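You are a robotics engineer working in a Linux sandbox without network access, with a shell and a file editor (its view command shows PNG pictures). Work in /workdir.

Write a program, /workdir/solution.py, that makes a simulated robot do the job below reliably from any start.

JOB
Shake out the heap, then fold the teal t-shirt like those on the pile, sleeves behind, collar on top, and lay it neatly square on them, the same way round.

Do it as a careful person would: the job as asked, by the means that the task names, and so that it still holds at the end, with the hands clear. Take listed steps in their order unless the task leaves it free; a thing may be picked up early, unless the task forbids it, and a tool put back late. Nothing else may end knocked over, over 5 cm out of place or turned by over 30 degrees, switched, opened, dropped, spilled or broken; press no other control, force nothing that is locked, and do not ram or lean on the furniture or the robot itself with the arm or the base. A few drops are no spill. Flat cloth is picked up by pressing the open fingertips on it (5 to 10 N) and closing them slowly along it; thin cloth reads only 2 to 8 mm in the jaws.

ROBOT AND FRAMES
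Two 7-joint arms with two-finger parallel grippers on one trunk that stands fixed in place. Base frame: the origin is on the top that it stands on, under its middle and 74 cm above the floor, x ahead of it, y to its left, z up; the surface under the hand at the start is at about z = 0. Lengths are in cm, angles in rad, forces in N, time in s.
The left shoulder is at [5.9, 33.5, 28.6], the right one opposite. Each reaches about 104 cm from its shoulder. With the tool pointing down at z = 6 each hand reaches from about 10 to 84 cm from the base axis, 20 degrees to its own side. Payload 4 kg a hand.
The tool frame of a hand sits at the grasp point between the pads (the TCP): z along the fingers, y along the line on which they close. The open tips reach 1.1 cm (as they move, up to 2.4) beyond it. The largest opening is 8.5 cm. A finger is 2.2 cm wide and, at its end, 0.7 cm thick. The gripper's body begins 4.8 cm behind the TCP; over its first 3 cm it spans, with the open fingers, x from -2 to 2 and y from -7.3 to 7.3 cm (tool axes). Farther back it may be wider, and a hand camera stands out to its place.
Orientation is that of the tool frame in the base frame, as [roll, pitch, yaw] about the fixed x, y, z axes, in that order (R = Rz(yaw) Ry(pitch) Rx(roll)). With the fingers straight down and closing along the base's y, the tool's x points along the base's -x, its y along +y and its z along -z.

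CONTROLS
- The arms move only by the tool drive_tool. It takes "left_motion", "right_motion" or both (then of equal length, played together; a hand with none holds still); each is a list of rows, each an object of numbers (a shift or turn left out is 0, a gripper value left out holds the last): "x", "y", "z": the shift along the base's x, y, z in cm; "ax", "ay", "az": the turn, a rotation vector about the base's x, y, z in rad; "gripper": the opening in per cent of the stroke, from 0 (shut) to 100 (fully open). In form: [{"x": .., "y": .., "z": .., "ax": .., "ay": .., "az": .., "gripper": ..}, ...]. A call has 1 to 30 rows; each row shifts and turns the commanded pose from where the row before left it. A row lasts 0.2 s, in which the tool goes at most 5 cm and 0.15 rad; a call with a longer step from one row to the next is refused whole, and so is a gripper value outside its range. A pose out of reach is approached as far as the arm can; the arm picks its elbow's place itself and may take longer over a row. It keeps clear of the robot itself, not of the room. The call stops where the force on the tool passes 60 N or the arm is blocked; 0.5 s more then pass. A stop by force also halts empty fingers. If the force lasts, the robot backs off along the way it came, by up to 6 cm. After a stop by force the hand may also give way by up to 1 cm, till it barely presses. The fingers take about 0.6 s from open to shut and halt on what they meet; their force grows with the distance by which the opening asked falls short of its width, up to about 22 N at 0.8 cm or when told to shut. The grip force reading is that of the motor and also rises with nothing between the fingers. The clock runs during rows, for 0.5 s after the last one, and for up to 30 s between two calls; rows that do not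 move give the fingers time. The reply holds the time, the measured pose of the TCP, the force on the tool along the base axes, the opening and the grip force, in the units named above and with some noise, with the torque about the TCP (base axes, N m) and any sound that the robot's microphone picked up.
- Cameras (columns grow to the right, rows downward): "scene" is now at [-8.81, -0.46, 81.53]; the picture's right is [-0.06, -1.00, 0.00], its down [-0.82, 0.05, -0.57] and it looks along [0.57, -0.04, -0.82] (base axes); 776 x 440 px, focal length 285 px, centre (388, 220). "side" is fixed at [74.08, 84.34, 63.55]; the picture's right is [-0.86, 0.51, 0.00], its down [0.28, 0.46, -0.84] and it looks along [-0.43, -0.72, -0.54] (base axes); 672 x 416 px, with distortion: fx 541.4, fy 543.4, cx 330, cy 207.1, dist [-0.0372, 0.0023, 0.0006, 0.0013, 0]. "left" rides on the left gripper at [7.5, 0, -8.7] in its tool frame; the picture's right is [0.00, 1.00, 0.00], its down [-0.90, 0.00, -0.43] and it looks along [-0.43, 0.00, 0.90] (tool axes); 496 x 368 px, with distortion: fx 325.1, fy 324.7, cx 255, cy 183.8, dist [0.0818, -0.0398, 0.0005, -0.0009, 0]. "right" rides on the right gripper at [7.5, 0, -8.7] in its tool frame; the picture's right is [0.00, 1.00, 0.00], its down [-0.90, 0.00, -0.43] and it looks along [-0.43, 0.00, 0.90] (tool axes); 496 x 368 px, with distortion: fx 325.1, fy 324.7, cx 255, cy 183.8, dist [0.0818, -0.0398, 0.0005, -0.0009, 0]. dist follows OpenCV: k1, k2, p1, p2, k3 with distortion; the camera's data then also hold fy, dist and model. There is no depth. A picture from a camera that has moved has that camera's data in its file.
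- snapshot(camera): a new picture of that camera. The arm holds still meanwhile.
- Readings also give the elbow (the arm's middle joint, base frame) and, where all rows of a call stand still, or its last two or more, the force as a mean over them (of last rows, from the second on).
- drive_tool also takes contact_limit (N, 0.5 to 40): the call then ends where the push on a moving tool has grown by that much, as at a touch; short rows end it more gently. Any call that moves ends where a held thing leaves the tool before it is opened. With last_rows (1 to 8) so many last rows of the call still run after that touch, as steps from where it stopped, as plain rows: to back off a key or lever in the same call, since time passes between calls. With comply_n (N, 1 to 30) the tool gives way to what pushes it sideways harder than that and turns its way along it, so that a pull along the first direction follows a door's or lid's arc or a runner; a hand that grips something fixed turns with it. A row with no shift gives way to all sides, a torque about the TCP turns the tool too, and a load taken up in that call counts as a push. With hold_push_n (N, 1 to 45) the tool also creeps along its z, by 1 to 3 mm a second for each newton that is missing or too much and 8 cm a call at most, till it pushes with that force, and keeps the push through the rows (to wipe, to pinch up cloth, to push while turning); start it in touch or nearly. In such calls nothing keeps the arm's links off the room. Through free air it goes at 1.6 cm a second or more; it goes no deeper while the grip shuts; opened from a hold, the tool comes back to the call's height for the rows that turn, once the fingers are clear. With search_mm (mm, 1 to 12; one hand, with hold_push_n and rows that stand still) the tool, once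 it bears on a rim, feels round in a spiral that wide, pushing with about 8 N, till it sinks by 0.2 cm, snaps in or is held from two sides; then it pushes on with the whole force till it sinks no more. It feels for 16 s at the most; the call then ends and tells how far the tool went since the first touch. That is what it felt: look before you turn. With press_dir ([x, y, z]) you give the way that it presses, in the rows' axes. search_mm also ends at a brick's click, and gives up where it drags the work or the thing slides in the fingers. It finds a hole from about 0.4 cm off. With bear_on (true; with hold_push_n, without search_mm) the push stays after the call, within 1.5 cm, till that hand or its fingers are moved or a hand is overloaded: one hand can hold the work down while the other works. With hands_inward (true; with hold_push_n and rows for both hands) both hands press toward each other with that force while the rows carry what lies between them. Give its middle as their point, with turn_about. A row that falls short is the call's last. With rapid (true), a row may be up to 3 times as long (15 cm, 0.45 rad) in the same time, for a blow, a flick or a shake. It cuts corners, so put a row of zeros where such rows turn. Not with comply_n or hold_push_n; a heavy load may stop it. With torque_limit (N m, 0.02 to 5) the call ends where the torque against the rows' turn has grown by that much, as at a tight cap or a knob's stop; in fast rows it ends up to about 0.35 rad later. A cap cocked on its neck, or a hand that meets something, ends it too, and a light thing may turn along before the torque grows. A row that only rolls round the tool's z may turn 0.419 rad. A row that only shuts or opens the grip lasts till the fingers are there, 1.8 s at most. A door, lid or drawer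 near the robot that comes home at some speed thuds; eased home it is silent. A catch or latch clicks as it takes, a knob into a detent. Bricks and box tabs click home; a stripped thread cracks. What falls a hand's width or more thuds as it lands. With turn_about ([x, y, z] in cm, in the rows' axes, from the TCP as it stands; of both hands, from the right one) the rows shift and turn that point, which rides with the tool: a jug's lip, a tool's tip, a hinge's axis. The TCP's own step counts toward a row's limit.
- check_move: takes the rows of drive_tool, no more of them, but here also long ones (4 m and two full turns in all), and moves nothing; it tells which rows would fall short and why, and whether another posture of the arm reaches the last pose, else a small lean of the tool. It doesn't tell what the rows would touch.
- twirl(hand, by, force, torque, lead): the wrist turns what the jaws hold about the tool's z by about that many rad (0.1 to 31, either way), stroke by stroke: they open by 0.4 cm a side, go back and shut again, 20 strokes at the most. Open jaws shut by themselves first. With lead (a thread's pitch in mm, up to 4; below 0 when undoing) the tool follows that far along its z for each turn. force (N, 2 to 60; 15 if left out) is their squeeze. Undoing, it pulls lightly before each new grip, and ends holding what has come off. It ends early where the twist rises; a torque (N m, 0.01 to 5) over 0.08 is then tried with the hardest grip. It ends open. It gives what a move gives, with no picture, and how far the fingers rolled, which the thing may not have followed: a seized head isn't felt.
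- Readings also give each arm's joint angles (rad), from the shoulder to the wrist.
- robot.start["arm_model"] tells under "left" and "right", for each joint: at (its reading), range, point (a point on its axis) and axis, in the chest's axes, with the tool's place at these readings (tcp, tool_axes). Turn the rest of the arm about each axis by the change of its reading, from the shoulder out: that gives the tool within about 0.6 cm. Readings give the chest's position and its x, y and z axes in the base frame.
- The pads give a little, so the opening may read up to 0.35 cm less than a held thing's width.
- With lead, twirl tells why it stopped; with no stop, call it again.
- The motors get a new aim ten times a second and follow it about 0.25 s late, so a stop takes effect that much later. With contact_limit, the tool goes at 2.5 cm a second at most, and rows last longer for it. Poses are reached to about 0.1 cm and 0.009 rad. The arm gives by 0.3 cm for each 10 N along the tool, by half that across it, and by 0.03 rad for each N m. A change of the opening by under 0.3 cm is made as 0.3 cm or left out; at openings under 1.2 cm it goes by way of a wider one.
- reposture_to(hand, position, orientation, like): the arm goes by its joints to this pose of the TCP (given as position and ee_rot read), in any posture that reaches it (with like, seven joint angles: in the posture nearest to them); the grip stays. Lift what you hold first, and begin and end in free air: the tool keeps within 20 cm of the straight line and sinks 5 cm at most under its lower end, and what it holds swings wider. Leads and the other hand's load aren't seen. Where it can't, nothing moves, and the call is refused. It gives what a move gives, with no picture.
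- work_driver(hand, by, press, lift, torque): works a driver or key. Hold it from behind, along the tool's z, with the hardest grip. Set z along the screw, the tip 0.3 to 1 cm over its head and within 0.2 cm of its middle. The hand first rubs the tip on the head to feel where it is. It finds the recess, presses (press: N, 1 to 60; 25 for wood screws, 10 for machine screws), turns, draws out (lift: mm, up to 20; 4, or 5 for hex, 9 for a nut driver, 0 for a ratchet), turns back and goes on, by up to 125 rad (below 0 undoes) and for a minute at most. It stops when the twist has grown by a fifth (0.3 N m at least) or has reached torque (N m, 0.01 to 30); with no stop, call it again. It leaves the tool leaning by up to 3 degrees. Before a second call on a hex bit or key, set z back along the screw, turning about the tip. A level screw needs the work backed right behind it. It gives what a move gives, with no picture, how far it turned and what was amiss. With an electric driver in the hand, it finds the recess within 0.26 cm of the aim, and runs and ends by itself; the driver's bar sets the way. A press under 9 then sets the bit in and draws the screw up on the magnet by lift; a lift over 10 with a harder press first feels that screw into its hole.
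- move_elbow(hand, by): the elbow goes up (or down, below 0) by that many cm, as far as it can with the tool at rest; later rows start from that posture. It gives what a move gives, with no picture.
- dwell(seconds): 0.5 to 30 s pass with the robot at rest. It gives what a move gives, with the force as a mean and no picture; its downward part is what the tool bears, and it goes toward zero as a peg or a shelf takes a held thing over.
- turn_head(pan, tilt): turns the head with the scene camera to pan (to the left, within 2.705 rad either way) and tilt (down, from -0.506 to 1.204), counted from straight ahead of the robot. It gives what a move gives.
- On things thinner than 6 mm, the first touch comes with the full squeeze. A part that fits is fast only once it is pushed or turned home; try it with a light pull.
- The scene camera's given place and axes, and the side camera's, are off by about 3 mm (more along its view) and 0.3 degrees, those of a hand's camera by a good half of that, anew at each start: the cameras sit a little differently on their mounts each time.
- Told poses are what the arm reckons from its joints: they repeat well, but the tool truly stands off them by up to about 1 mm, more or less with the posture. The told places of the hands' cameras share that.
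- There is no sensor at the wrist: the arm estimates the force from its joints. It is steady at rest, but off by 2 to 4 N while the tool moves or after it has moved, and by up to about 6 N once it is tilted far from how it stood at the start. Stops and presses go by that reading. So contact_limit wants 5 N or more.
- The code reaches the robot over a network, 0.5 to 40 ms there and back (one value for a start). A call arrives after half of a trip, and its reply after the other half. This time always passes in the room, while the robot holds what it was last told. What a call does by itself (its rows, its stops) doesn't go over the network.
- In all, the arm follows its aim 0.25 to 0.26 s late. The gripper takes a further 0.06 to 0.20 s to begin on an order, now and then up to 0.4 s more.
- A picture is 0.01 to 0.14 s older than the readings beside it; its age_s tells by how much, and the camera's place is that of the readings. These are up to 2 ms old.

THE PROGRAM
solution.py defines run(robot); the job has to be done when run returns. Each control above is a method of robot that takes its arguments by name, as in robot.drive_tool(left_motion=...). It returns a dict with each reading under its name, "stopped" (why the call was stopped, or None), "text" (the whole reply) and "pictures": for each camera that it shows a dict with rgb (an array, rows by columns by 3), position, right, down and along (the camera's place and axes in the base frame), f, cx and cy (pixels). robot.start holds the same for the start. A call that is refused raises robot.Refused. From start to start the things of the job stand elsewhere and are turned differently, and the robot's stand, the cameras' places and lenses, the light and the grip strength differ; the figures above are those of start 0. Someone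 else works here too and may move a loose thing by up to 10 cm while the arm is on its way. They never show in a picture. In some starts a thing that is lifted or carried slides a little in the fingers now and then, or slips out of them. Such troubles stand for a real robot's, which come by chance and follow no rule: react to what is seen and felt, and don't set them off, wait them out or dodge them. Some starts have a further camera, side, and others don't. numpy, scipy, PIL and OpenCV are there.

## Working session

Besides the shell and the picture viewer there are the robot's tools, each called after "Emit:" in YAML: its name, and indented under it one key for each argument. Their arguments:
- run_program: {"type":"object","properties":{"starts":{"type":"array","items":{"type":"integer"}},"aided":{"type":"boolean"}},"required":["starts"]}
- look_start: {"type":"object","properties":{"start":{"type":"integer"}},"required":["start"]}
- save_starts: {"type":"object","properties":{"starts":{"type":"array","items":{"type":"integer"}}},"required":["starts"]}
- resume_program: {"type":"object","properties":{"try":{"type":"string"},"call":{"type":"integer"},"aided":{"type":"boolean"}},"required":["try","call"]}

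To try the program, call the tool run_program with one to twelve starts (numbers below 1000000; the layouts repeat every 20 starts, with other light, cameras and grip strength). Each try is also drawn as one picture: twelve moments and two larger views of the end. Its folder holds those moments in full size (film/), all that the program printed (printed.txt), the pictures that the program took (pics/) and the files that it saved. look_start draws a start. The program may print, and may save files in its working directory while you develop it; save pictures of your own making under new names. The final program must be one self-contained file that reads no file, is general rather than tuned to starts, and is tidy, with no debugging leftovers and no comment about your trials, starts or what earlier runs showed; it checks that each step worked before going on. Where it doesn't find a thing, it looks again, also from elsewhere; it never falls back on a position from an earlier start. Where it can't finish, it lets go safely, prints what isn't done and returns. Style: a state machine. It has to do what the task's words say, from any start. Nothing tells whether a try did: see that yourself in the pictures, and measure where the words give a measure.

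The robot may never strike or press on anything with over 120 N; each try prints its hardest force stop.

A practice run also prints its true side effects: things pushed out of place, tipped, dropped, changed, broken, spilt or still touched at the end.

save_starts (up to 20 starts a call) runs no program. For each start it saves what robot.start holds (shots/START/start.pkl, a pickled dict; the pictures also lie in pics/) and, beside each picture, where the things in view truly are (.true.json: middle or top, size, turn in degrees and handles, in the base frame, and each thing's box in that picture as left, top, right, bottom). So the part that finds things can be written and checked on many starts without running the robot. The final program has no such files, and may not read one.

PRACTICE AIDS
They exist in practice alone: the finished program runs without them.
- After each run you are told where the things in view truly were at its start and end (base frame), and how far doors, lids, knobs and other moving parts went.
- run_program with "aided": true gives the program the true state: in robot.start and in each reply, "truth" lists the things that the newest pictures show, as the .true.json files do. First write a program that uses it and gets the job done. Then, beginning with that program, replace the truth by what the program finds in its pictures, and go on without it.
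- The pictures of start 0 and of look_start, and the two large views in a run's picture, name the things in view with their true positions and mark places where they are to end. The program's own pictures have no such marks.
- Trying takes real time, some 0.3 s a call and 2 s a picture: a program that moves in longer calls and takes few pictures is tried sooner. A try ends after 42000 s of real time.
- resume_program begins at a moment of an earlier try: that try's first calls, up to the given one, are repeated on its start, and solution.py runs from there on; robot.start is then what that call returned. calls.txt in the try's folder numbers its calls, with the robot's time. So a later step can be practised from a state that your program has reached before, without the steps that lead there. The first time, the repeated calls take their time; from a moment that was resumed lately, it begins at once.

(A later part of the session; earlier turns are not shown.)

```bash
        return self.frame.to_table(point), self.frame.along(vectors)

    def cover(self, point):
        """How deep a point of the pattern lies within the other layer."""
        other = self.layers()[int(self.beyond_fold(point) <= 0)]
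        if len(other) < 3:
            return -np.inf
        place = self.locate(point, [0, 1])[0]
        return cv2.pointPolygonTest(other.astype(np.float32), tuple(map(float, place)), True)


class Matcher:
    """Fits the pattern to the shirt's outline."""

    NO_FOLD = (0.0, 99.0)

    def __init__(self):
        self.folds = [self.NO_FOLD]
        for angle in np.radians(np.arange(0, 360, 7.5)):
            reach = ((PATTERN - MIDDLE) @ direction(angle)).max()
            self.folds += [(angle, offset) for offset in np.arange(0, reach - 3, 2.0)]
        centres, stars = zip(*(star(drawn(folded_pattern(*fold))) for fold in self.folds))
        self.centres, self.stars = np.array(centres), np.array(stars)

    def fit(self, mask, seen, flat):
        """Fits to a mask, the best first."""
        origin = PLACES[mask].mean(0)
        places = origin + WINDOW_CELL * (np.moveaxis(np.indices((WINDOW, WINDOW)), 0, -1) - WINDOW // 2)
        depth, known = sample(signed_distance(mask), places), sample(seen | mask, places)
        shape = (depth > -0.2).astype(np.uint8)
        weight = (known * np.minimum(0.5 + np.abs(depth), 3.0)).astype(np.float32)
        centre, reach = star(shape)
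        count = 1 if flat else len(self.folds)
        misses = np.stack([np.abs(self.stars[:count] - np.roll(reach, -k)).mean(1) for k in range(RAYS)], 1)

        def model(values):
            fold = values[3:] if len(values) > 3 else self.NO_FOLD
            return drawn([turned(part, values[2]) + values[:2] for part in folded_pattern(*fold)])

        def cost(values):
            return float(np.vdot(weight, model(values) ^ shape)) * WINDOW_CELL ** 2 / 170

        seeds = []
        for index in np.argsort(misses, axis=None)[:400]:
            which, turn = divmod(index, RAYS)
            turn *= 2 * np.pi / RAYS
            seed = np.r_[centre - turned(self.centres[which], turn), turn, self.folds[which]]
            if len(seeds) < (2 if flat else 10) and all(
                    max(abs(wrap(seed[2] - s[2])), abs(wrap(seed[3] - s[3]))) > 0.4 for s in seeds):
                seeds.append(seed)
        fits = []
        for seed in seeds:
            seed = seed[:3] if flat else seed
            simplex = np.r_[[seed], seed + np.diag([1.5, 1.5, 0.08, 0.1, 1.5][:len(seed)])]
            best = minimize(cost, seed, method="Nelder-Mead",
                            options=dict(initial_simplex=simplex, maxfev=220, xatol=0.01, fatol=0.002))
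            ours, theirs = (model(best.x) > 0) & known, shape > 0
            values = np.r_[best.x[:2] + origin, best.x[2:], self.NO_FOLD if flat else ()]
            fits.append(Fit(values, best.fun, np.sum(ours & theirs) / np.sum(ours | theirs)))
        return sorted(fits, key=lambda fit: fit.cost)


def corner_near(rim, place, outward, radius):
    """The outline's outermost point in a direction near a place, or None where it has no corner."""
    near = rim[length(rim - place) < radius]
    if not len(near):
        return None
    out = near @ outward
    corner = near[out > out.max() - 0.25].mean(0)
    return corner if length(corner - place) < radius - 0.6 else None


def tip_of(mask, towards):
    """The mask's outermost point in a direction, and the way that it points."""
    rim, points = outline(mask), PLACES[mask]
    out = rim @ towards
    near = rim[(out > out.max() - 0.4) & (length(rim - rim[out.argmax()]) < 3)]
    tip = near.mean(0)
    return tip, unit(tip - points[length(points - tip) < 5].mean(0))


def longest_way(mask):
    """The direction and length of a mask's longest chord."""
    corners = hull(outline(mask))
    chords = (corners[:, None] - corners).reshape(-1, 2)
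    chord = chords[length(chords).argmax()]
    return unit(chord), length(chord)
EOF
cat > src/d_arms.py <<'EOF'


# ---------------------------------------------------------------- moving

STEADY, BRISK, FAST, JERK = 3.2, 4.8, 9.0, 14.5      # cm a row
TRAVEL_HEIGHT = 16.0
PRESS = 7.0
LEAST_HOLD = 0.08                                    # the jaws' opening that tells of cloth in them
PARKED = {"left": poses((42, 44), 28, 0.0), "right": poses((42, -44), 28, 0.0)}


class Setback(Exception):
    """A step has not worked; the job goes on from what is seen then."""


def leg(goals=None, speed=BRISK, rows=1, grip=None):
    """A straight stretch to the poses {hand: pose}; grip is an opening for the hands of the move."""
    return goals or {}, speed, rows, grip


def at(paths, index):
    return {hand: path[index] for hand, path in paths.items()}


def moved(goals, xy=(0.0, 0.0), z=0.0):
    return {hand: shifted(pose, xy, z) for hand, pose in goals.items()}


class Arms:
    """Both arms, with the poses that they were last told."""

    def __init__(self, robot):
        self.robot, self.reading, self.pose = robot, robot.start, {}
        for hand in HANDS:
            roll = self.reading[hand + "_joint angles"][6] * (-1 if hand == "left" else 1)
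            place = np.array(self.reading[hand + "_position"])
            self.pose[hand] = poses(place[:2], place[2], azimuth(hand, place) + roll)
            self.pose[hand] = self.measured(hand)

    def measured(self, hand):
        axes = Rotation.from_euler("xyz", self.reading[hand + "_ee_rot"]).as_matrix()
        tip = np.array(self.reading[hand + "_position"]) + TCP_TO_TIP * axes[:, 2]
        lean = lean_towards(axes[:2, 2], np.arctan2(length(axes[:2, 2]), -axes[2, 2]))
        upright = Rotation.from_rotvec(at_height(-lean, 0.0)).apply(axes[:, 0])
        told = self.pose[hand][3]
        return poses(tip[:2], tip[2], told + wrap(heading_of(upright) - told), lean)

    def opening(self, hand):
        return self.reading[hand + "_grip_width"]

    def drive(self, rows, **options):
        self.reading = self.robot.drive_tool(**{h + "_motion": r for h, r in rows.items()}, **options)
        return self.reading["stopped"]

    def steps(self, start, goal, count):
        """The shifts and turns of count equal steps."""
        way = np.linspace(start, goal, count + 1)
        axes = tool_axes(way)
        turns = Rotation.from_matrix(axes[1:] @ np.swapaxes(axes[:-1], 1, 2)).as_rotvec()
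        return np.diff(way[:, :3] - TCP_TO_TIP * axes[..., 2], axis=0), turns

    def move(self, *legs, **options):
        """Runs legs. Raises Setback where the arms are stopped, save by a contact limit."""
        hands = [hand for hand in HANDS if any(hand in goals for goals, *_ in legs)]
        rows, here = {hand: [] for hand in hands}, dict(self.pose)
        for goals, speed, count, grip in legs:
            there = {hand: np.array(goals.get(hand, here[hand])) for hand in hands}
            for pose in there.values():
                pose[2] = max(pose[2], 0.0)
            most_turn = 0.145 if speed <= BRISK else 0.3
            while True:
                steps = {hand: self.steps(here[hand], there[hand], count) for hand in hands}
                excess = max(max(length(shifts).max() / speed, length(turns).max() / most_turn)
                             for shifts, turns in steps.values())
                if excess <= 1:
                    break
                count = max(count + 1, int(count * excess))
            for hand, (shifts, turns) in steps.items():
                for step in np.round(np.c_[shifts, turns], 5):
                    row = dict(zip(("x", "y", "z", "ax", "ay", "az"), map(float, step)))
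                    rows[hand].append(row if grip is None else dict(row, gripper=grip))
            here.update(there)
        if any(speed > BRISK for _, speed, *_ in legs):
            options["rapid"] = True
        total = len(rows[hands[0]])
        for first in range(0, total, 30):
            stopped = self.drive({hand: r[first:first + 30] for hand, r in rows.items()}, **options)
            if stopped:
                break
        for hand in hands:
            self.pose[hand] = here[hand]
        astray = any(length((self.measured(hand) - here[hand])[:3]) > 2.5 for hand in hands)
        if stopped or astray:
            self.settle(hands)
            if "contact_limit" not in options:
                raise Setback(stopped or "an arm fell short of its goal")
        return stopped

    def settle(self, hands):
        """Takes the measured poses as the told ones."""
        for hand in hands:
            self.pose[hand] = self.measured(hand)

    def unwound(self, paths):
        """The paths with whole turns taken off their headings, so that the last joints can follow."""
        result = {}
        for hand, path in paths.items():
            roll = np.unwrap(path[:, 3] - np.unwrap(azimuth(hand, path)))
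            turns = np.round((roll.max() + roll.min()) / (4 * np.pi))
            result[hand] = path - poses((0, 0), 0, 2 * np.pi * turns)
        return result

    def route(self, goals, height=TRAVEL_HEIGHT, grip=None):
        """Legs that take empty hands over everything on the table to their goals."""
        def raised(pose):
            return shifted(pose, z=max(height - pose[2], 0.0))

        start = {hand: raised(self.pose[hand]) if hand in goals else self.pose[hand] for hand in HANDS}
        end = dict(start, **{hand: raised(pose) for hand, pose in goals.items()})
        routes = [[start, end]]
        for hand, other in (HANDS, HANDS[::-1]):
            routes.append([start, {hand: end[hand], other: start[other]}, end])
            routes.append([start, {hand: end[hand], other: PARKED[other]}, end])
        routes.append([start, PARKED, end])

        def margin(route):
            return ease({hand: np.concatenate([np.linspace(a[hand], b[hand], 8)
                                               for a, b in zip(route, route[1:])]) for hand in HANDS})

        best = max(routes, key=lambda route: min(margin(route), 1.0) - 0.01 * len(route))
        return [leg(stop, FAST, grip=grip if i else None) for i, stop in enumerate(best)]

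    def travel(self, goals, grip=None):
        self.move(*self.route(goals, grip=grip), leg(goals, FAST))

    def pinch(self, goals, opening, hover=0.7):
        """Presses the open fingertips on the cloth at the goals and closes them slowly."""
        above = moved(goals, z=hover)
        everyone = dict(PARKED, **moved(above, z=4.0))
        self.move(*self.route(everyone, grip=opening), leg(everyone, FAST), leg(above, 2.1))
        wait = [{"z": 0.0}] * (3 + int(hover / 0.4))
        shut = [{"x": 0.01 * (-1) ** i, "gripper": float(max(opening * (1 - i / 4), 0))} for i in range(1, 7)]
        stopped = self.drive({hand: wait + shut for hand in goals}, hold_push_n=PRESS, press_dir=[0, 0, -1])
        self.settle(goals)
        for hand in goals:
            self.pose[hand][2] -= 0.2
        if stopped:
            raise Setback(stopped)
        self.check_hold(goals)

    def check_hold(self, hands):
        for hand in hands:
            if self.opening(hand) < LEAST_HOLD:
                raise Setback(f"the {hand} hand holds no cloth")

    def picture(self, camera):
        self.reading = self.robot.snapshot(camera=camera)
        picture = dict(self.reading["pictures"][camera])
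        spheres = [MAST[:6]]
        for hand in HANDS:
            body = arm_spheres(hand, self.measured(hand), np.array(self.reading[hand + "_elbow"]))
            spheres.append(body[:10] if hand == camera else body)
        picture["free"] = unblocked(picture, np.concatenate(spheres), camera in HANDS)
        return picture

    def overhead(self, xy, height, shift=0.0):
        """A picture straight down on a place, with the place towards the top, clear of the fingers."""
        best = None
        for hand, other in (HANDS, HANDS[::-1]):
            heading = heading_of(xy - SHOULDER[hand][:2]) + np.linspace(-2.1, 2.1, 15)
            ways = direction(heading)
            options = poses(xy + shift * height * ways, height, heading, lean_towards(ways, CAMERA_TILT))
            options[:, :3] -= tool_axes(options) @ CAMERA_ON_HAND
            wrist = options[:, :2] - WRIST_TO_TIP * pointing(options[:, 4:])[:, :2]
            margin = np.minimum(ease({hand: options[:, None], other: PARKED[other][None, None]}),
                                0.5 * (length(wrist - SHOULDER[hand][:2]) - 16))
            margin = np.minimum(margin, 4.0) - 0.3 * np.abs(np.linspace(-2.1, 2.1, 15))
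            if best is None or margin.max() > best[0]:
                best = margin.max(), hand, options[margin.argmax()]
        self.travel(dict(PARKED, **{best[1]: best[2]}), grip=100)
        return best[1], self.picture(best[1])
EOF
cat > src/e_plan.py <<'EOF'


# ---------------------------------------------------------------- planning
# Tracks are the ways (2, n, 6) of two pinched points, in pattern axes or in those of a lay.

TUNE = dict(side_opening=42, side_inset=0.6, side_lean=0.5, side_extra=0.0, sag=0.0, drag=5.0,
            half_opening=45, half_inset=0.8, half_lean=0.4, pack_opening=55, pack_inset=1.4, pile_lean=0.8,
            spread_opening=45, spread_inset=0.8, fold_half=10.0, hem_short=1.5, shake=1)
STROKE = 8.5
GRIP_SPACING = 7.8           # of the hands from the middle line, where they hold an end of the folded shirt
SPLAY = 0.15
HANG_DEPTH = 50.0            # of the shirt below the hands that hold one of its sides


def gathered(opening, inset):
    """How much of an edge a pinch takes between the jaws."""
    return inset + STROKE * opening / 200


def arc(start, end, floor, lean, heading, sides=0.0):
    """A track over a half circle from start to end; the fingers end up leaning back."""
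    turn = np.linspace(0, np.pi, 7)
    way = unit(np.subtract(end, start))
    radius = length(np.subtract(end, start)) / 2
    xy = start + way * radius * (1 - np.cos(turn))[:, None]
    z = 0.85 * radius * np.sin(turn) + floor * np.minimum(turn / 1.0, 1.0)
    return poses(xy, z, heading, lean_towards(-way, lean * turn / np.pi) + sides)


def side_fold_tracks(side, lean, hem=None, cuff=None):
    """Folds one side, with its sleeve, over onto the back."""
    hem = on_side(HEM, side) if hem is None else hem
    cuff = on_side(CUFF, side) if cuff is None else cuff
    opening, inset = TUNE["side_opening"], TUNE["side_inset"]
    tracks = []
    for corner, inward in ((hem, [-side * inset, 1.5]), (cuff, [-side * (inset + 1.2), -0.3])):
        start = corner + inward
        held = side * start[0] - STROKE * opening / 200
        end = [side * (2 * TUNE["fold_half"] - held - TUNE["side_extra"]), start[1]]
        tracks.append(arc(start, end, 1.3, lean, np.pi / 2))
    return np.array(tracks)


def half_fold_tracks(lean, hem=(0.0, 0.0), top=SHIRT_LENGTH, middle=0.0):
    """Folds the hem up to the shoulders."""
    opening, inset = TUNE["half_opening"], TUNE["half_inset"]
    end = top - TUNE["hem_short"] - gathered(opening, inset)
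    return np.array([arc([middle + side * GRIP_SPACING, edge + inset], [side * GRIP_SPACING, end], 1.8, lean, 0.0,
                         lean_towards([-side, 0], SPLAY)) for side, edge in zip((1, -1), hem)])


def lifting_tracks(edges=(SHIRT_LENGTH - 0.6,) * 2, size=24.0, middle=0.0):
    """Lifts the folded shirt by its neck end till it hangs."""
    share = np.array([0.0, 0.06, 0.3, 0.7, 0.9])
    rise = np.array([0.0, 0.25, 0.62, 0.93, 1.35])
    return np.array([poses(np.c_[np.full(5, middle + side * GRIP_SPACING), edge - TUNE["pack_inset"] - share * size],
                           rise * size, 0.0, lean_towards([-side, 0], SPLAY))
                     for side, edge in zip((1, -1), edges)])


def stacking_tracks(pile, lean, size=23.5, held=3.5):
    """Lays the hanging folded shirt on the pile, from its fold to its collar."""
    free = size - held
    turn = np.array([0.0, 0.0, 0.4, 0.8, 1.2, 1.48])
    along = -size / 2 - 1.5 + (free + 1.5) * np.sin(turn) / np.sin(turn[-1])
    z = pile.top + 1.5 + free * np.cos(turn) * np.array([1, 1, 0.95, 0.92, 0.92, 1])
    z[0] += 7.0
    collar = direction(pile.collar)
    return np.array([poses(pile.middle + along[:, None] * collar + side * GRIP_SPACING * left_of(collar), z,
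                           pile.collar + np.pi / 2,
                           lean_towards(-collar, lean) + lean_towards(-side * left_of(collar), SPLAY))
                     for side in (1, -1)])


def side_grips(side):
    """The points of the pattern by which one side is held, and the direction from hem to cuff."""
    hem, cuff = on_side(HEM - [2.0, -1.5], side), on_side(CUFF - [2.8, 0.3], side)
    return hem, cuff, unit(cuff - hem)


def lay_track(end, way, depth, heading, drag=3.0, lean=0.0):
    """Lays cloth that hangs depth below the hand along the way, so that the hand ends at end."""
    back = np.array([depth + drag, depth + drag, 0.5 * depth + 0.7 * drag, 5.0, 0.0])
    z = np.array([depth + 5.0, depth + 1.0, 0.5 * depth, 3.5, 1.0])
    return poses(end - back[:, None] * way, z, heading, lean_towards(-way, lean * np.array([0, 0, 0, 1, 1])))


def spreading_tracks(side):
    """Lays the shirt flat by one side."""
    hem, cuff, line = side_grips(side)
    way = -side * left_of(line)
    return np.array([lay_track(end, way, HANG_DEPTH, heading_of(line), TUNE["drag"]) for end in (hem, cuff)])


def dotted(polygon):
    """Points on and within a polygon."""
    rim = np.concatenate([np.linspace(a, b, int(length(b - a) / 4) + 1, endpoint=False)
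                          for a, b in zip(polygon, np.roll(polygon, -1, 0))])
    centre = polygon.mean(0)
    return np.r_[rim, centre + 0.6 * (rim[::2] - centre), [centre]]


class Planner:
    """Chooses where on the free table the shirt is laid."""

    def __init__(self, table, pile):
        free = table & ~filled(pile.footprint(1.5)) & (length(PLACES) > 7.5)
        distances = np.array([length(PLACES - SHOULDER[hand][:2]) for hand in HANDS])
        self.room = signed_distance(free & (distances.min(0) > 6.0) & (distances.min(0) < 71.0))
        self.lanes = self.roomy(np.array([[-9, 23.0], [9, 23], [9, -31], [-9, -31]]), 15, 6)
        self.sheets = self.roomy(np.array([[-28, 24.0], [28, 24], [17, -10], [-17, -10]]), 15, 8)
        self.first = max(HANDS, key=lambda hand: self.stacking(pile, hand)[0])
        self.flats, clearance = self.roomy(PATTERN, 10, 8)
        margins = [clearance + 1.0] + list(self.folding_margins(self.flats))
        self.flat_merit = self.merit(*margins)

    def roomy(self, polygon, step, keep):
        """For each turn, the few frames in which a polygon has the most room, and that room."""
        middles = PLACES[::8, ::8][self.room[::8, ::8] > -30].reshape(-1, 2)
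        middles = middles[(middles[:, 0] > 8) & (np.abs(middles[:, 1]) < 45)]
        points, found = dotted(polygon) - MIDDLE, []
        for neck in np.radians(np.arange(0, 360, step)):
            room = sample(self.room, middles[:, None] + turned(points, neck - np.pi / 2))
            clearance = room.min(1) + 0.02 * np.minimum(room, 8).mean(1)
            found += [(*middles[i], neck, clearance[i]) for i in np.argsort(-clearance)[:keep]]
        found = np.array(found)
        found = found[found[:, 3] > min(found[:, 3].max(), 2.0) - 5.0]
        return Frame(found[:, :2], found[:, 2]), found[:, 3]

    @staticmethod
    def merit(*margins):
        """Margins as one figure, in which the tightest counts most."""
        return -2 * np.log(np.sum(np.exp(-np.array(margins) / 2), axis=0))

    @staticmethod
    def stacking(pile, first, **shirt):
        options = [both_hands(stacking_tracks(pile, lean, **shirt), first)
                   for lean in TUNE["pile_lean"] + np.array([0.0, 0.2, -0.2, -0.4])]
        return max(options, key=lambda option: min(option[0], 1.0))

    def folding_margins(self, frames):
        for tracks in (side_fold_tracks(1, 0.0), side_fold_tracks(-1, 0.0), half_fold_tracks(0.0)):
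            yield np.maximum(*(both_hands(frames.tracks(tracks[:, ::3]), hand)[0] for hand in HANDS))
        yield both_hands(frames.tracks(lifting_tracks()[:, ::2]), self.first)[0]

    def lane(self, hand):
        """The path on which one hand draws the hanging shirt out over the table."""
        frames, clearance = self.lanes
        paths = frames.tracks(lay_track(MIDDLE, np.array([0.0, 1.0]), 54.0, 0.0))
        paths[..., 3] = azimuth(hand, paths)
        paths = reaching(hand, paths)
        other = HANDS[hand == "left"]
        margin = ease({hand: paths, other: PARKED[other][None, None]})
        across = 14 * np.abs(np.sin(frames.neck)) - 8
        return paths[self.merit(clearance, margin, across).argmax()]

    def two_hand_lay(self, frames, tracks, merit, first, now):
        """The best lay among frames for hands that are at the poses now, with the hand first on track 0."""
        hands = (first, HANDS[first == "left"])
        tracks = frames.tracks(tracks)
        line = heading_of(now[hands[1]][:2] - now[hands[0]][:2])
        turn = wrap(heading_of(tracks[:, 1, 0, :2] - tracks[:, 0, 0, :2]) - line)
        paths = {}
        for i, hand in enumerate(hands):
            tracks[:, i, :, 3] = (now[hand][3] + turn)[:, None]
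            paths[hand] = reaching(hand, tracks[:, i])
        whole = {hand: np.concatenate([np.broadcast_to(now[hand], path[:, :1].shape), path], 1)
                 for hand, path in paths.items()}
        merit = self.merit(merit, ease(whole) + 1.0, 10 * (1.9 - np.abs(turn)))
        best = merit.argmax()
        return merit[best], {hand: path[best] for hand, path in paths.items()}, best
EOF
cat > src/f_job.py <<'EOF'


# ---------------------------------------------------------------- the job

HEAD = dict(pan=0.0, tilt=1.0)
MOST_STEPS, MOST_SECONDS = 70, 900.0
FULL_STRETCH = 47.0          # a shirt drawn out this far lies between two opposite corners
CORNER_WAYS = (unit([1.0, -1.0]), unit([1.0, 0.1]))      # in which the hem's and the cuff's corner point


class GiveUp(Exception):
    """The job cannot be finished."""


class Pile:
    """The folded shirts on their board, as measured from above."""

    def __init__(self, middle, collar, size, top, emblem):
        self.middle, self.collar, self.size, self.top, self.emblem = middle, collar, size, top, emblem

    def footprint(self, margin):
        corners = np.array([[1, 1], [1, -1], [-1, -1], [-1, 1]]) * (self.size / 2 + margin)
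        return self.middle + turned(corners, self.collar)

    def body(self):
        return np.r_[at_height(self.footprint(1.0), 0.0), at_height(self.footprint(0.8), self.top)]


def emblem_near(view, place, radius):
    """The middle of the whole yellow emblem nearest to a place, or None."""
    found = []
    for part in blobs(morph(view.yellow, cv2.MORPH_CLOSE, 0.25), 18):
        ring = morph(part, cv2.MORPH_DILATE, 1.5) & ~morph(part, cv2.MORPH_DILATE, 0.75)
        middle = PLACES[part].mean(0)
        if view.teal[ring].mean() > 0.6 and length(middle - place) < radius:
            found.append(middle)
    return min(found, key=lambda middle: length(middle - place), default=None)


def cloth_in(view, least_area=60):
    cloth = morph(view.teal, cv2.MORPH_OPEN, 0.25)
    cloth |= view.yellow & morph(cloth, cv2.MORPH_CLOSE, 2.5)
    return blobs(morph(cloth, cv2.MORPH_CLOSE, 0.5), least_area)


class Job:
    """A state machine: each state is a method that returns the next one."""

    def __init__(self, robot):
        self.robot, self.arms, self.matcher = robot, Arms(robot), Matcher()
        self.table = self.pile = self.planner = None
        self.shirt = self.view = self.frame = self.plan = None
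        self.last_grip = None
        self.history = []

    def run(self):
        state = self.survey
        while state is not None:
            if len(self.history) >= MOST_STEPS or self.arms.reading["clock"] > MOST_SECONDS:
                raise GiveUp("too many attempts")
            self.history.append(state.__name__)
            try:
                state = state()
            except (Setback, self.robot.Refused) as setback:
                print(f"{self.history[-1]}: {setback}")
                state = self.let_go

    # ---- looking

    def survey(self):
        """Finds the table and the pile, and plans the use of the table."""
        self.robot.turn_head(**HEAD)
        self.arms.travel(PARKED, grip=100)
        view = View([self.arms.picture("scene")], 0.0)
        self.table = find_table(view)
        if self.table is None:
            raise Setback("the table is not in view")
        wood = is_wood(view.colour) & view.seen & self.table & morph(view.teal, cv2.MORPH_DILATE, 4.0)
        parts = [part for part in cloth_in(view) if (part & self.table).any()]
        if not parts:
            raise Setback("no shirt is in view")
        part = max(parts, key=lambda part: area(wood & ~part & morph(part, cv2.MORPH_DILATE, 4.0)))
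        self.pile = self.measure_pile(0.95 * PLACES[part].mean(0))
        self.planner = Planner(self.table, self.pile)
        return self.inspect

    def measure_pile(self, place):
        """Measures the pile from two places above it."""
        pictures, sights = [], []
        for shift in (-0.3, 0.0):
            picture = self.arms.overhead(place, 48.0, shift - 0.06)[1]
            emblem = emblem_near(View([picture], 0.0), place, 25.0)
            if emblem is None:
                raise Setback("the pile is not where it seemed to be")
            pictures.append(picture)
            sights.append((emblem, (picture["position"][:2] - emblem) / picture["position"][2]))
        apart, closing = sights[0][0] - sights[1][0], sights[1][1] - sights[0][1]
        top = float(apart @ closing / (closing @ closing))
        emblem = sights[1][0] + top * sights[1][1]
        view = View(pictures[1:], top - 0.8)
        part = next((part for part in cloth_in(view, 300) if sample(part, emblem)), None)
        if part is None or not 1.0 < top < 15.0:
            raise Setback("the pile cannot be measured")
        middle, angle, size = rectangle(filled(hull(outline(morph(part, cv2.MORPH_OPEN, 2.0)))))
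        quarter = max(range(4), key=lambda k: direction(angle + k * np.pi / 2) @ (middle - emblem))
        return Pile(middle, angle + quarter * np.pi / 2, size[::-1] if quarter % 2 else size, top, emblem)

    def see_shirt(self, pictures, height):
        self.view = View([without(picture, self.pile.body()) for picture in pictures], height)
        near = morph(self.table, cv2.MORPH_DILATE, 2.0)
        parts = [part for part in cloth_in(self.view) if area(part & near) > 0.5 * area(part)]
        self.shirt = parts[0] if parts else None
        return self.shirt is not None

    def look_down(self, place, height, level):
        """Sees the shirt from straight above."""
        if not self.see_shirt([self.arms.overhead(place, height, -0.1)[1]], level):
            raise Setback("the shirt is not where it was left")

    def inspect(self):
        """Looks at the shirt on the table and chooses how to open it further."""
        self.arms.travel(PARKED, grip=100)
        if not self.see_shirt([self.arms.picture("scene")], 0.6):
            raise Setback("the shirt is not in view")
        shaken = "shake" in self.history
        if shaken and area(self.shirt) > 0.45 * cv2.contourArea(PATTERN.astype(np.float32)):
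            flat = self.matcher.fit(self.shirt, self.view.seen, True)[0]
            if self.ready_to_fold(flat):
                self.frame = flat.frame
                return self.fold_sides
            fits = [flat] if flat.overlap > 0.86 else self.matcher.fit(self.shirt, self.view.seen, False)
            self.plan = self.side_to_lift(fits)
            if self.plan:
                return self.spread
        if shaken and longest_way(self.shirt)[1] > FULL_STRETCH and self.history[-2] == "shake":
            return self.stretch
        return self.shake

    def corners(self, fit, side, radius):
        """The hem's and the cuff's corner of one side as the outline shows them, each or None."""
        rim = outline(self.shirt)
        return [corner_near(rim, *fit.locate(on_side(point, side), on_side(way, side)), radius)
                for point, way in zip((HEM, CUFF), CORNER_WAYS)]

    def ready_to_fold(self, flat):
        whole = all(corner is not None for side in (1, -1) for corner in self.corners(flat, side, 4.0))
        face_up = area(self.view.yellow & morph(self.shirt, cv2.MORPH_ERODE, 2.0)) > 5
        return (whole and flat.overlap > 0.9 and not face_up
                and min(self.planner.folding_margins(flat.frame)) > -2.0)

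    def side_to_lift(self, fits):
        """The best way to pinch the hem's and the cuff's corner of one side, or None."""
        fit, options = fits[0], []
        if fit.overlap < 0.82:
            return None
        for side in (1, -1):
            corners = self.corners(fit, side, 6.5)
            points = [on_side(point, side) for point in (HEM, CUFF)]
            if any(corner is None for corner in corners) or any(
                    fit.cover(point) > -2.5 and abs(fit.beyond_fold(point)) > 3.5 for point in points):
                continue
            line, grips, doubt = side_grips(side)[2], [], 0.0
            inward = side * left_of(line) * TUNE["spread_inset"]
            for point, corner, inset in zip(points, corners, (inward + 1.6 * line, inward * 2 - 0.8 * line)):
                place, (along, inset) = fit.locate(point, [line, inset])
                grips.append(poses(corner + inset, 0.0, heading_of(along)))
                doubt += length(place - corner)
            for margin, paths, first in self.ways_to_hang(grips, 34.0, HANG_DEPTH + 6):
                options.append((min(margin, 2.0) - 0.5 * doubt, margin, paths, first))
        options = [option for option in options if option[1] > -2.0]
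        return max(options, key=lambda option: option[0])[2:] if options else None

    def ways_to_hang(self, grips, span, height):
        """Paths from two pinches to the shirt hanging across in front of the robot, for either hand first."""
        show = np.array([44.0, 0.0])
        line = grips[1][:2] - grips[0][:2]
        span = min(span, length(line) + 6.0) if span > length(line) else span
        for first in HANDS:
            goal = np.pi / 2 * (-1 if first == "left" else 1)
            turn = wrap(goal - heading_of(line))
            share, tracks = np.array([0.0, 0.0, 0.5, 1.0]), []
            for sign, grip in zip((-1, 1), grips):
                middle = grips[0][:2] + line / 2
                halves = (length(line) + (span - 2.0 - length(line)) * share) / 2
                xy = (middle + (show - middle) * share[:, None]
                      + sign * halves[:, None] * direction(heading_of(line) + turn * share))
                twist = wrap(heading_of(line) - grip[3]) + turn
                tracks.append(poses(xy, [0.0, 6.0, 0.6 * height, height], grip[3] + twist * share))
            margin, paths = both_hands(np.array(tracks), first)
            yield min(margin, 10 * (2.0 - abs(turn))), self.arms.unwound(paths), first

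    # ---- opening the shirt

    def shaking(self, goals, strokes, depth):
        down = moved(goals, z=-depth)
        return [leg(rows=1)] + [leg(down, JERK), leg(goals, JERK)] * strokes

    def leave(self, goals, way, opening=45):
        """Legs that let go of laid cloth and draw the fingers off it along the way."""
        return [leg(goals, grip=opening), leg(moved(goals, 2.5 * way, 1.0), 1.5),
                leg(moved(goals, 5.0 * way, 8.0))]

    def shake(self):
        """Takes the shirt by one end, shakes it and draws it out over the table."""
        way, _ = longest_way(self.shirt)
        ends = [tip_of(self.shirt, way), tip_of(self.shirt, -way)]
        ends += [tip_of(self.shirt, direction(angle)) for angle in np.arange(0, 6.2, np.pi / 6)]
        middle, options = PLACES[self.shirt].mean(0), []
        for tip, outward in ends:
            for hand, other in (HANDS, HANDS[::-1]):
                for flip in (0.0, np.pi):
                    grip = poses(tip - 1.8 * outward, 0.0, heading_of(outward) + flip)
                    grip[3] = azimuth(hand, grip) + wrap(grip[3] - azimuth(hand, grip))
                    margin = min(ease({hand: grip[None], other: PARKED[other][None]}),
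                                 sample(self.planner.room, grip[:2]) + 2.0)
                    if self.last_grip is None:
                        worth = length(tip - middle) - 0.8 * length(tip - SHOULDER[hand][:2] * [-1.5, 0]) * 0.3
                    else:
                        worth = length(tip - self.last_grip)
                    options.append((worth + 5 * min(margin - 1.0, 0.0) + 0.05 * margin, hand, grip))
        _, hand, grip = max(options, key=lambda option: option[0])
        self.last_grip = grip[:2]
        self.arms.pinch({hand: grip}, 55, hover=1.6)
        path = self.planner.lane(hand)
        high = reaching(hand, poses(0.5 * (path[0, :2] + path[2, :2]), 66.0, path[1, 3]))
        self.arms.move(leg({hand: shifted(grip, z=18.0)}, FAST), leg({hand: high}, FAST),
                       *self.shaking({hand: high}, 2, 10.0), leg({hand: path[0]}, FAST))
        self.arms.check_hold([hand])
        self.arms.move(*[leg({hand: pose}, 7.0) for pose in path[1:]],
                       *self.leave({hand: path[-1]}, unit(path[-1, :2] - path[0, :2]), 70))
        self.last_grip = path[-1, :2]
        return self.inspect

    def hang(self, paths, slack, opening, hover):
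        """Pinches the shirt with both hands, lifts it, pulls it just taut and shakes it."""
        self.arms.pinch(at(paths, 0), opening, hover)
        self.arms.move(*[leg(at(paths, i), FAST if i > 1 else BRISK) for i in (1, 2, 3)])
        self.arms.check_hold(HANDS)
        self.pull_taut(slack)

    def pull_taut(self, slack):
        def apart(by):
            line = unit(self.arms.pose["left"][:2] - self.arms.pose["right"][:2])
            return {hand: shifted(self.arms.pose[hand], sign * by / 2 * line) for hand, sign in zip(HANDS, (1, -1))}

        self.arms.move(leg(apart(slack), 0.5), contact_limit=6.0)
        self.arms.check_hold(HANDS)
        eased = apart(-1.2)
        self.arms.move(leg(eased), *self.shaking(eased, TUNE["shake"], 7.0), leg(rows=1))
        self.arms.check_hold(HANDS)

    def span(self):
        return length(self.arms.pose["left"][:2] - self.arms.pose["right"][:2])

    def lay(self, paths, speed):
        way = unit(paths["left"][-1, :2] - paths["left"][0, :2])
        self.arms.move(leg(at(paths, 0)), leg(rows=2), *[leg(at(paths, i), speed) for i in (1, 2, 3)],
                       leg(at(paths, 4), STEADY))
        self.arms.check_hold(HANDS)
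        self.arms.move(*self.leave(at(paths, 4), way))

    def stretch(self):
        """Lifts the drawn-out shirt by both ends and lays it down, which leaves it folded just once."""
        way, _ = longest_way(self.shirt)
        grips = []
        for sign in (-1, 1):
            tip, outward = tip_of(self.shirt, sign * way)
            grips.append(poses(tip - 2.2 * outward, 0.0, heading_of(sign * outward)))
        chord = length(grips[1][:2] - grips[0][:2])
        margin, paths, first = max(self.ways_to_hang(grips, chord, 44.0), key=lambda option: option[0])
        if margin < -2.0:
            return self.shake
        self.hang(paths, max(57.0 - chord, 4.0), 50, 1.2)
        frames, clearance = self.planner.sheets
        tracks = np.array([lay_track(MIDDLE + [sign * self.span() / 2, 0], np.array([0.0, 1.0]), 33.0, 0.0, 7.0)
                           for sign in (-1, 1)])
        paths = max((self.planner.two_hand_lay(frames, tracks, clearance, hand, self.arms.pose) for hand in HANDS),
                    key=lambda option: option[0])[1]
        self.lay(paths, BRISK)
        self.last_grip = (paths["left"][-1, :2] + paths["right"][-1, :2]) / 2
        return self.inspect

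    def spread(self):
        """Lifts the shirt by one side, so that it hangs open, and lays it flat, face down."""
        paths, first = self.plan
        self.hang(paths, 10.0, TUNE["spread_opening"], 0.8)
        hem, cuff = self.arms.pose[first], self.arms.pose[HANDS[first == "left"]]
        line = unit(cuff[:2] - hem[:2])
        along, depth = np.meshgrid(np.arange(6, self.span(), 0.25), np.arange(8, 40, 0.25))
        colour, seen = resample(self.arms.picture("scene"), at_height(hem[:2] + along[..., None] * line, hem[2] - depth))
        near_side = left_of(line) * np.sign(-left_of(line) @ hem[:2])
        cloth = morph(is_teal(colour), cv2.MORPH_CLOSE, 3.0)
        front = near_side if area(is_yellow(colour) & seen & cloth) > 4.0 else -near_side
        side = 1 if front @ left_of(line) < 0 else -1
        tracks = spreading_tracks(side)
        tracks[1, :, :2] += side_grips(side)[2] * (self.span() - length(tracks[1, 0, :2] - tracks[0, 0, :2]))
        _, paths, _ = self.planner.two_hand_lay(self.planner.flats, tracks, self.planner.flat_merit, first, self.arms.pose)
        self.lay(paths, BRISK)
        self.last_grip = (paths["left"][-1, :2] + paths["right"][-1, :2]) / 2
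        return self.inspect

    # ---- folding

    def fold(self, tracks_for, lean, opening):
        """Runs the easiest version of a fold and lets go."""
        options = [both_hands(self.frame.tracks(tracks_for(angle)), first)
                   for angle in (lean, lean / 2, 0.0) for first in HANDS]
        margin, paths = max(options, key=lambda option: min(option[0], 0.5))
        paths = self.arms.unwound(paths)
        self.arms.pinch(at(paths, 0), opening)
        self.arms.move(*[leg(at(paths, i), STEADY) for i in range(1, 7)])
        self.arms.check_hold(HANDS)
        way = unit(paths["left"][-1, :2] - paths["left"][0, :2])
        self.arms.move(*self.leave(at(paths, -1), way, 38))

    def fold_sides(self):
        """Folds both sides with their sleeves onto the back."""
        self.look_down(self.frame.middle, 66.0, 0.4)
        flat = self.matcher.fit(self.shirt, self.view.seen, True)[0]
        self.frame = flat.frame
        corners = {side: self.corners(flat, side, 4.5) for side in (1, -1)}
        if any(corner is None for pair in corners.values() for corner in pair):
            raise Setback("a corner of the shirt is not flat")
        for side in (1, -1):
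            if side == -1:
                self.look_down(self.frame.middle, 66.0, 0.4)
                seen = self.corners(flat, side, 5.0)
                corners[side] = [a if a is not None else b for a, b in zip(seen, corners[side])]
            hem, cuff = (self.frame.to_pattern(corner) for corner in corners[side])
            self.fold(lambda lean: side_fold_tracks(side, lean, hem, cuff), TUNE["side_lean"], TUNE["side_opening"])
        return self.fold_half

    def edges(self):
        """The shirt's outline and its filling in pattern axes."""
        return self.frame.to_pattern(outline(self.shirt)), self.frame.to_pattern(PLACES[self.shirt])

    def fold_half(self):
        """Folds the hem up to the shoulders."""
        self.look_down(self.frame.middle, 56.0, 0.6)
        rim, points = self.edges()
        low = points[points[:, 1] < 10, 0]
        middle = np.mean(np.percentile(low, [2, 98]))
        hem = [np.min(rim[np.abs(rim[:, 0] - middle - side * GRIP_SPACING) < 1.0, 1], initial=9.0) for side in (1, -1)]
        top = np.percentile(rim[:, 1], 97)
        self.fold(lambda lean: half_fold_tracks(lean, hem, top, middle), TUNE["half_lean"], TUNE["half_opening"])
        return self.stack

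    def stack(self):
        """Lifts the folded shirt by its neck end and lays it, turned over, on the pile."""
        self.pile = self.measure_pile(self.pile.middle)
        self.look_down(self.frame.to_table([0.0, 34.0]), 45.0, 1.0)
        rim, points = self.edges()
        low, high = np.percentile(points, [1, 99], axis=0)
        middle, size = (low[0] + high[0]) / 2, high[1] - low[1] + 0.5
        edges = [np.max(rim[np.abs(rim[:, 0] - middle - side * GRIP_SPACING) < 1.0, 1], initial=30.0) for side in (1, -1)]
        first = self.planner.first
        held = gathered(TUNE["pack_opening"], TUNE["pack_inset"])
        lifting = self.frame.tracks(lifting_tracks(edges, size, middle))
        options = []
        for lean in TUNE["pile_lean"] + np.array([0.0, 0.2, -0.2, -0.4]):
            laying = stacking_tracks(self.pile, lean, size, held)
            turn = wrap(laying[0, 0, 3] - lifting[0, 0, 3])
            laying[..., 3] = lifting[0, 0, 3] + turn
            ends = lifting[:, -1], laying[:, 0]
            between = (ends[0] + ends[1]) / 2
            between[:, :2] = between[:, :2].mean(0) + turned(ends[0][:, :2] - ends[0][:, :2].mean(0), turn / 2)
            options.append(both_hands(np.concatenate([lifting, between[:, None], laying], 1), first))
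        margin, paths = max(options, key=lambda option: min(option[0], 0.5))
        paths = self.arms.unwound(paths)
        self.arms.pinch(at(paths, 0), TUNE["pack_opening"], 1.3)
        self.arms.move(*[leg(at(paths, i), STEADY) for i in range(1, 5)])
        self.arms.check_hold(HANDS)
        self.arms.move(*[leg(at(paths, i), STEADY) for i in (5, 6)], leg(rows=2))
        self.arms.check_hold(HANDS)
        self.arms.move(*[leg(at(paths, i), STEADY) for i in range(7, 12)])
        self.arms.check_hold(HANDS)
        self.arms.move(*self.leave(at(paths, -1), direction(self.pile.collar), 40))
        return self.check_stack

    def check_stack(self):
        self.arms.overhead(self.pile.middle, 48.0, -0.06)
        self.arms.travel(PARKED)
        return None

    # ---- after a setback

    def let_go(self):
        """Puts down whatever is still held and clears the hands."""
        self.arms.settle(HANDS)
        holding = [hand for hand in HANDS if LEAST_HOLD < self.arms.opening(hand) < 2.0]
        if holding and self.planner:
            hand = holding[0]
            other = HANDS[hand == "left"]
            if self.arms.pose[hand][2] > 8.0:
                self.arms.move(leg({other: self.arms.pose[other]}, grip=100))
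                self.arms.travel({other: PARKED[other]})
                path = self.planner.lane(hand)
                self.arms.move(*[leg({hand: pose}, 7.0) for pose in path])
                self.last_grip = path[-1, :2]
        self.arms.move(leg(moved(self.arms.pose, z=0.5), grip=60), leg(rows=1, grip=60),
                       leg(moved(self.arms.pose, z=6.0)))
        return self.inspect if self.planner else self.survey


def run(robot):
    job = Job(robot)
    try:
        job.run()
    except GiveUp as reason:
        print(f"The shirt is not folded and on the pile: {reason}.")
EOF
cat > mk.sh <<'EOF'
#!/bin/sh
# ./mk.sh [dev file]  -> solution.py
cat src/*.py $1 > solution.py
EOF
cat > dev.py <<'EOF'


# ================= DEV =================
import time as _t, pickle as _pk, traceback as _tb
_LOG=open('log.txt','w'); _T0=_t.time(); _TRUTH={}
def L(*a): print(*a,file=_LOG,flush=True)
def R1(x): return np.round(np.asarray(x,float),1).tolist()
class Proxy:
    def __init__(s,r): s.r=r; s.start=r.start; s.Refused=r.Refused; s.n=0
    def __getattr__(s,name):
        def call(**k):
            a=getattr(s.r,name)(**k); s.n+=1
            for t in a.get('truth',[]) or []:
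                if t.get('name')=='teal t-shirt': _TRUTH.update(t)
            if name=='snapshot':
                p=a['pictures'][k['camera']]; _pk.dump(dict(a,pictures={k['camera']:p},T=dict(_TRUTH)),open(f"snap_{s.n:03d}_{k['camera']}.pkl",'wb'))
                L(f"  {s.n} snap {k['camera']}", *( [_TRUTH['own_corners'],'neck',_TRUTH['neck'],'open',_TRUTH['lies_open'],'top',_TRUTH['top_z']] if _TRUTH else []))
            elif 'clock' in a:
                rows=len(k.get('left_motion') or k.get('right_motion') or [])
                L(f"  {s.n} {_t.time()-_T0:.0f}s clk {a['clock']:.1f} {name[:5]} {rows} {[x[:6] for x in k if 'motion' not in x]}",*[f"{h[0]}{R1(a[h+'_position'])} w{a[h+'_grip_width']} F{R1(a[h+'_force'])} q3={a[h+'_joint angles'][2]:.1f} q7={a[h+'_joint angles'][6]:.1f}" for h in HANDS],a['stopped'] or '')
                extra=[l for l in a.get('text','').split('\n') if l and not l.startswith(('clock','left_','right_','chest','head','left joints','right joints'))]
                if extra and not a['stopped']: L('      TEXT',extra)
            return a
        return call
def _wrap(cls,name,before=None,after=None):
    f=getattr(cls,name)
    def g(s,*a,**k):
        if before: before(s,*a)
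        r=f(s,*a,**k)
        if after: after(s,r,*a)
        return r
    g.__name__=name; setattr(cls,name,g)
_N=[0]
def _save(job,tag):
    _N[0]+=1
    _pk.dump(dict(colour=(job.view.colour-1).astype(np.uint8),seen=job.view.seen,shirt=job.shirt,T=dict(_TRUTH),hist=list(job.history),call=job.robot.n),open(f'view_{_N[0]:02d}_{tag}.pkl','wb'))
for _n in ('survey','inspect','shake','stretch','spread','fold_sides','fold_half','stack','check_stack','let_go'):
    _wrap(Job,_n,before=lambda s,n=_n:L('STATE',n))
_wrap(Job,'see_shirt',after=lambda s,r,*a:(_save(s,s.history[-1]),L('  shirt area',round(area(s.shirt)),'long',R1(longest_way(s.shirt)[1])) if r else None))
_wrap(Job,'measure_pile',after=lambda s,p,*a:L('  pile',R1(p.middle),'collar',R1(np.degrees(wrap(p.collar))),R1(p.size),'top',R1(p.top),'emblem',R1(turned(p.emblem-p.middle,-p.collar))))
def _kp(f): return np.array([f.locate(on_side(p,s),[0,1])[0] for p in (HEM,CUFF) for s in (1,-1)])
def _err(f):
    if not _TRUTH: return 0
    T=np.array(_TRUTH['own_corners'])[:,:2]; K=_kp(f)
    return min(length(K-T).max(),length(K[[1,0,3,2]]-T).max(),length(K[[1,0,2,3]]-T).max(),length(K[[0,1,3,2]]-T).max())
_wrap(Matcher,'fit',after=lambda s,r,*a:L('  fits',[f'c{f.cost:.2f} o{f.overlap:.2f} e{_err(f):.0f}' for f in r[:4]],R1(r[0].frame.middle),R1(np.degrees(wrap(r[0].frame.neck)))))
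_wrap(Planner,'two_hand_lay',after=lambda s,r,*a:L('  lay merit',R1(r[0]),R1(a[0].middle[r[2]]),R1(np.degrees(a[0].neck[r[2]]))))
_unw=Arms.unwound
def _unwound(s,paths):
    L('  ease',R1(ease(paths))); return _unw(s,paths)
Arms.unwound=_unwound
_pic=Arms.picture
_move=Arms.move
def _mv(s,*legs,**k):
    r=_move(s,*legs,**k)
    if FILM and any(LEAST_HOLD<s.opening(h)<2 for h in HANDS) and 'contact_limit' not in k:
        for c in ('side','scene'):
            if c in s.robot.start['pictures']: s.robot.r.snapshot(camera=c); s.robot.n+=1
    return r
Arms.move=_mv
FILM=True
_stl=Job.side_to_lift
def _side_to_lift(s,fits):
    if HELP and _TRUTH and _err(fits[0])>9:
        good=[f for f in fits if _err(f)<9]
        L('  HELP: best fit is wrong;',len(good),'good ones')
        if not good: return None
        fits=good
    return _stl(s,fits)
Job.side_to_lift=_side_to_lift
HELP=True
VARIANTS=[{}]
MOST_SECONDS=230
def print(*a,**k):
    import builtins
    builtins.print(*a,**dict(k,file=_LOG,flush=True))
def run(robot):
    v=VARIANTS[int(sum(abs(x)*100 for x in robot.start['left_position'])+0.5)%len(VARIANTS)]; TUNE.update(v); L('VARIANT',v)
    job=Job(Proxy(robot))
    try: job.run()
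    except GiveUp as e: L('GIVEUP',e)
    except Exception: L(_tb.format_exc())
    L('END',' '.join(job.history))
EOF
cat > mock.py <<'EOF'
import pickle,sys,os,json,runpy,numpy as np,cv2
sys.path.insert(0,'/workdir')
from kin import *
import vis
from scipy.spatial import Delaunay
HALF=np.array([[17,0],[17,26.5],[20.6,25.2],[27.5,33],[16.3,41.8],[6.5,45.5],[2.5,44]]); PAT=np.r_[HALF,HALF[::-1]*[-1,1]]
class Cloth:
    def __init__(s,c,seed):
        rim=np.concatenate([np.linspace(a,b,int(np.linalg.norm(b-a)/2)+1,endpoint=False) for a,b in zip(PAT,np.roll(PAT,-1,0))])
        ins=lambda p:cv2.pointPolygonTest(PAT.astype(np.float32),(float(p[0]),float(p[1])),True)
        g=[(u+(j%2),v) for j,v in enumerate(np.arange(0,46,1.75)) for u in np.arange(-28,28,2.)]
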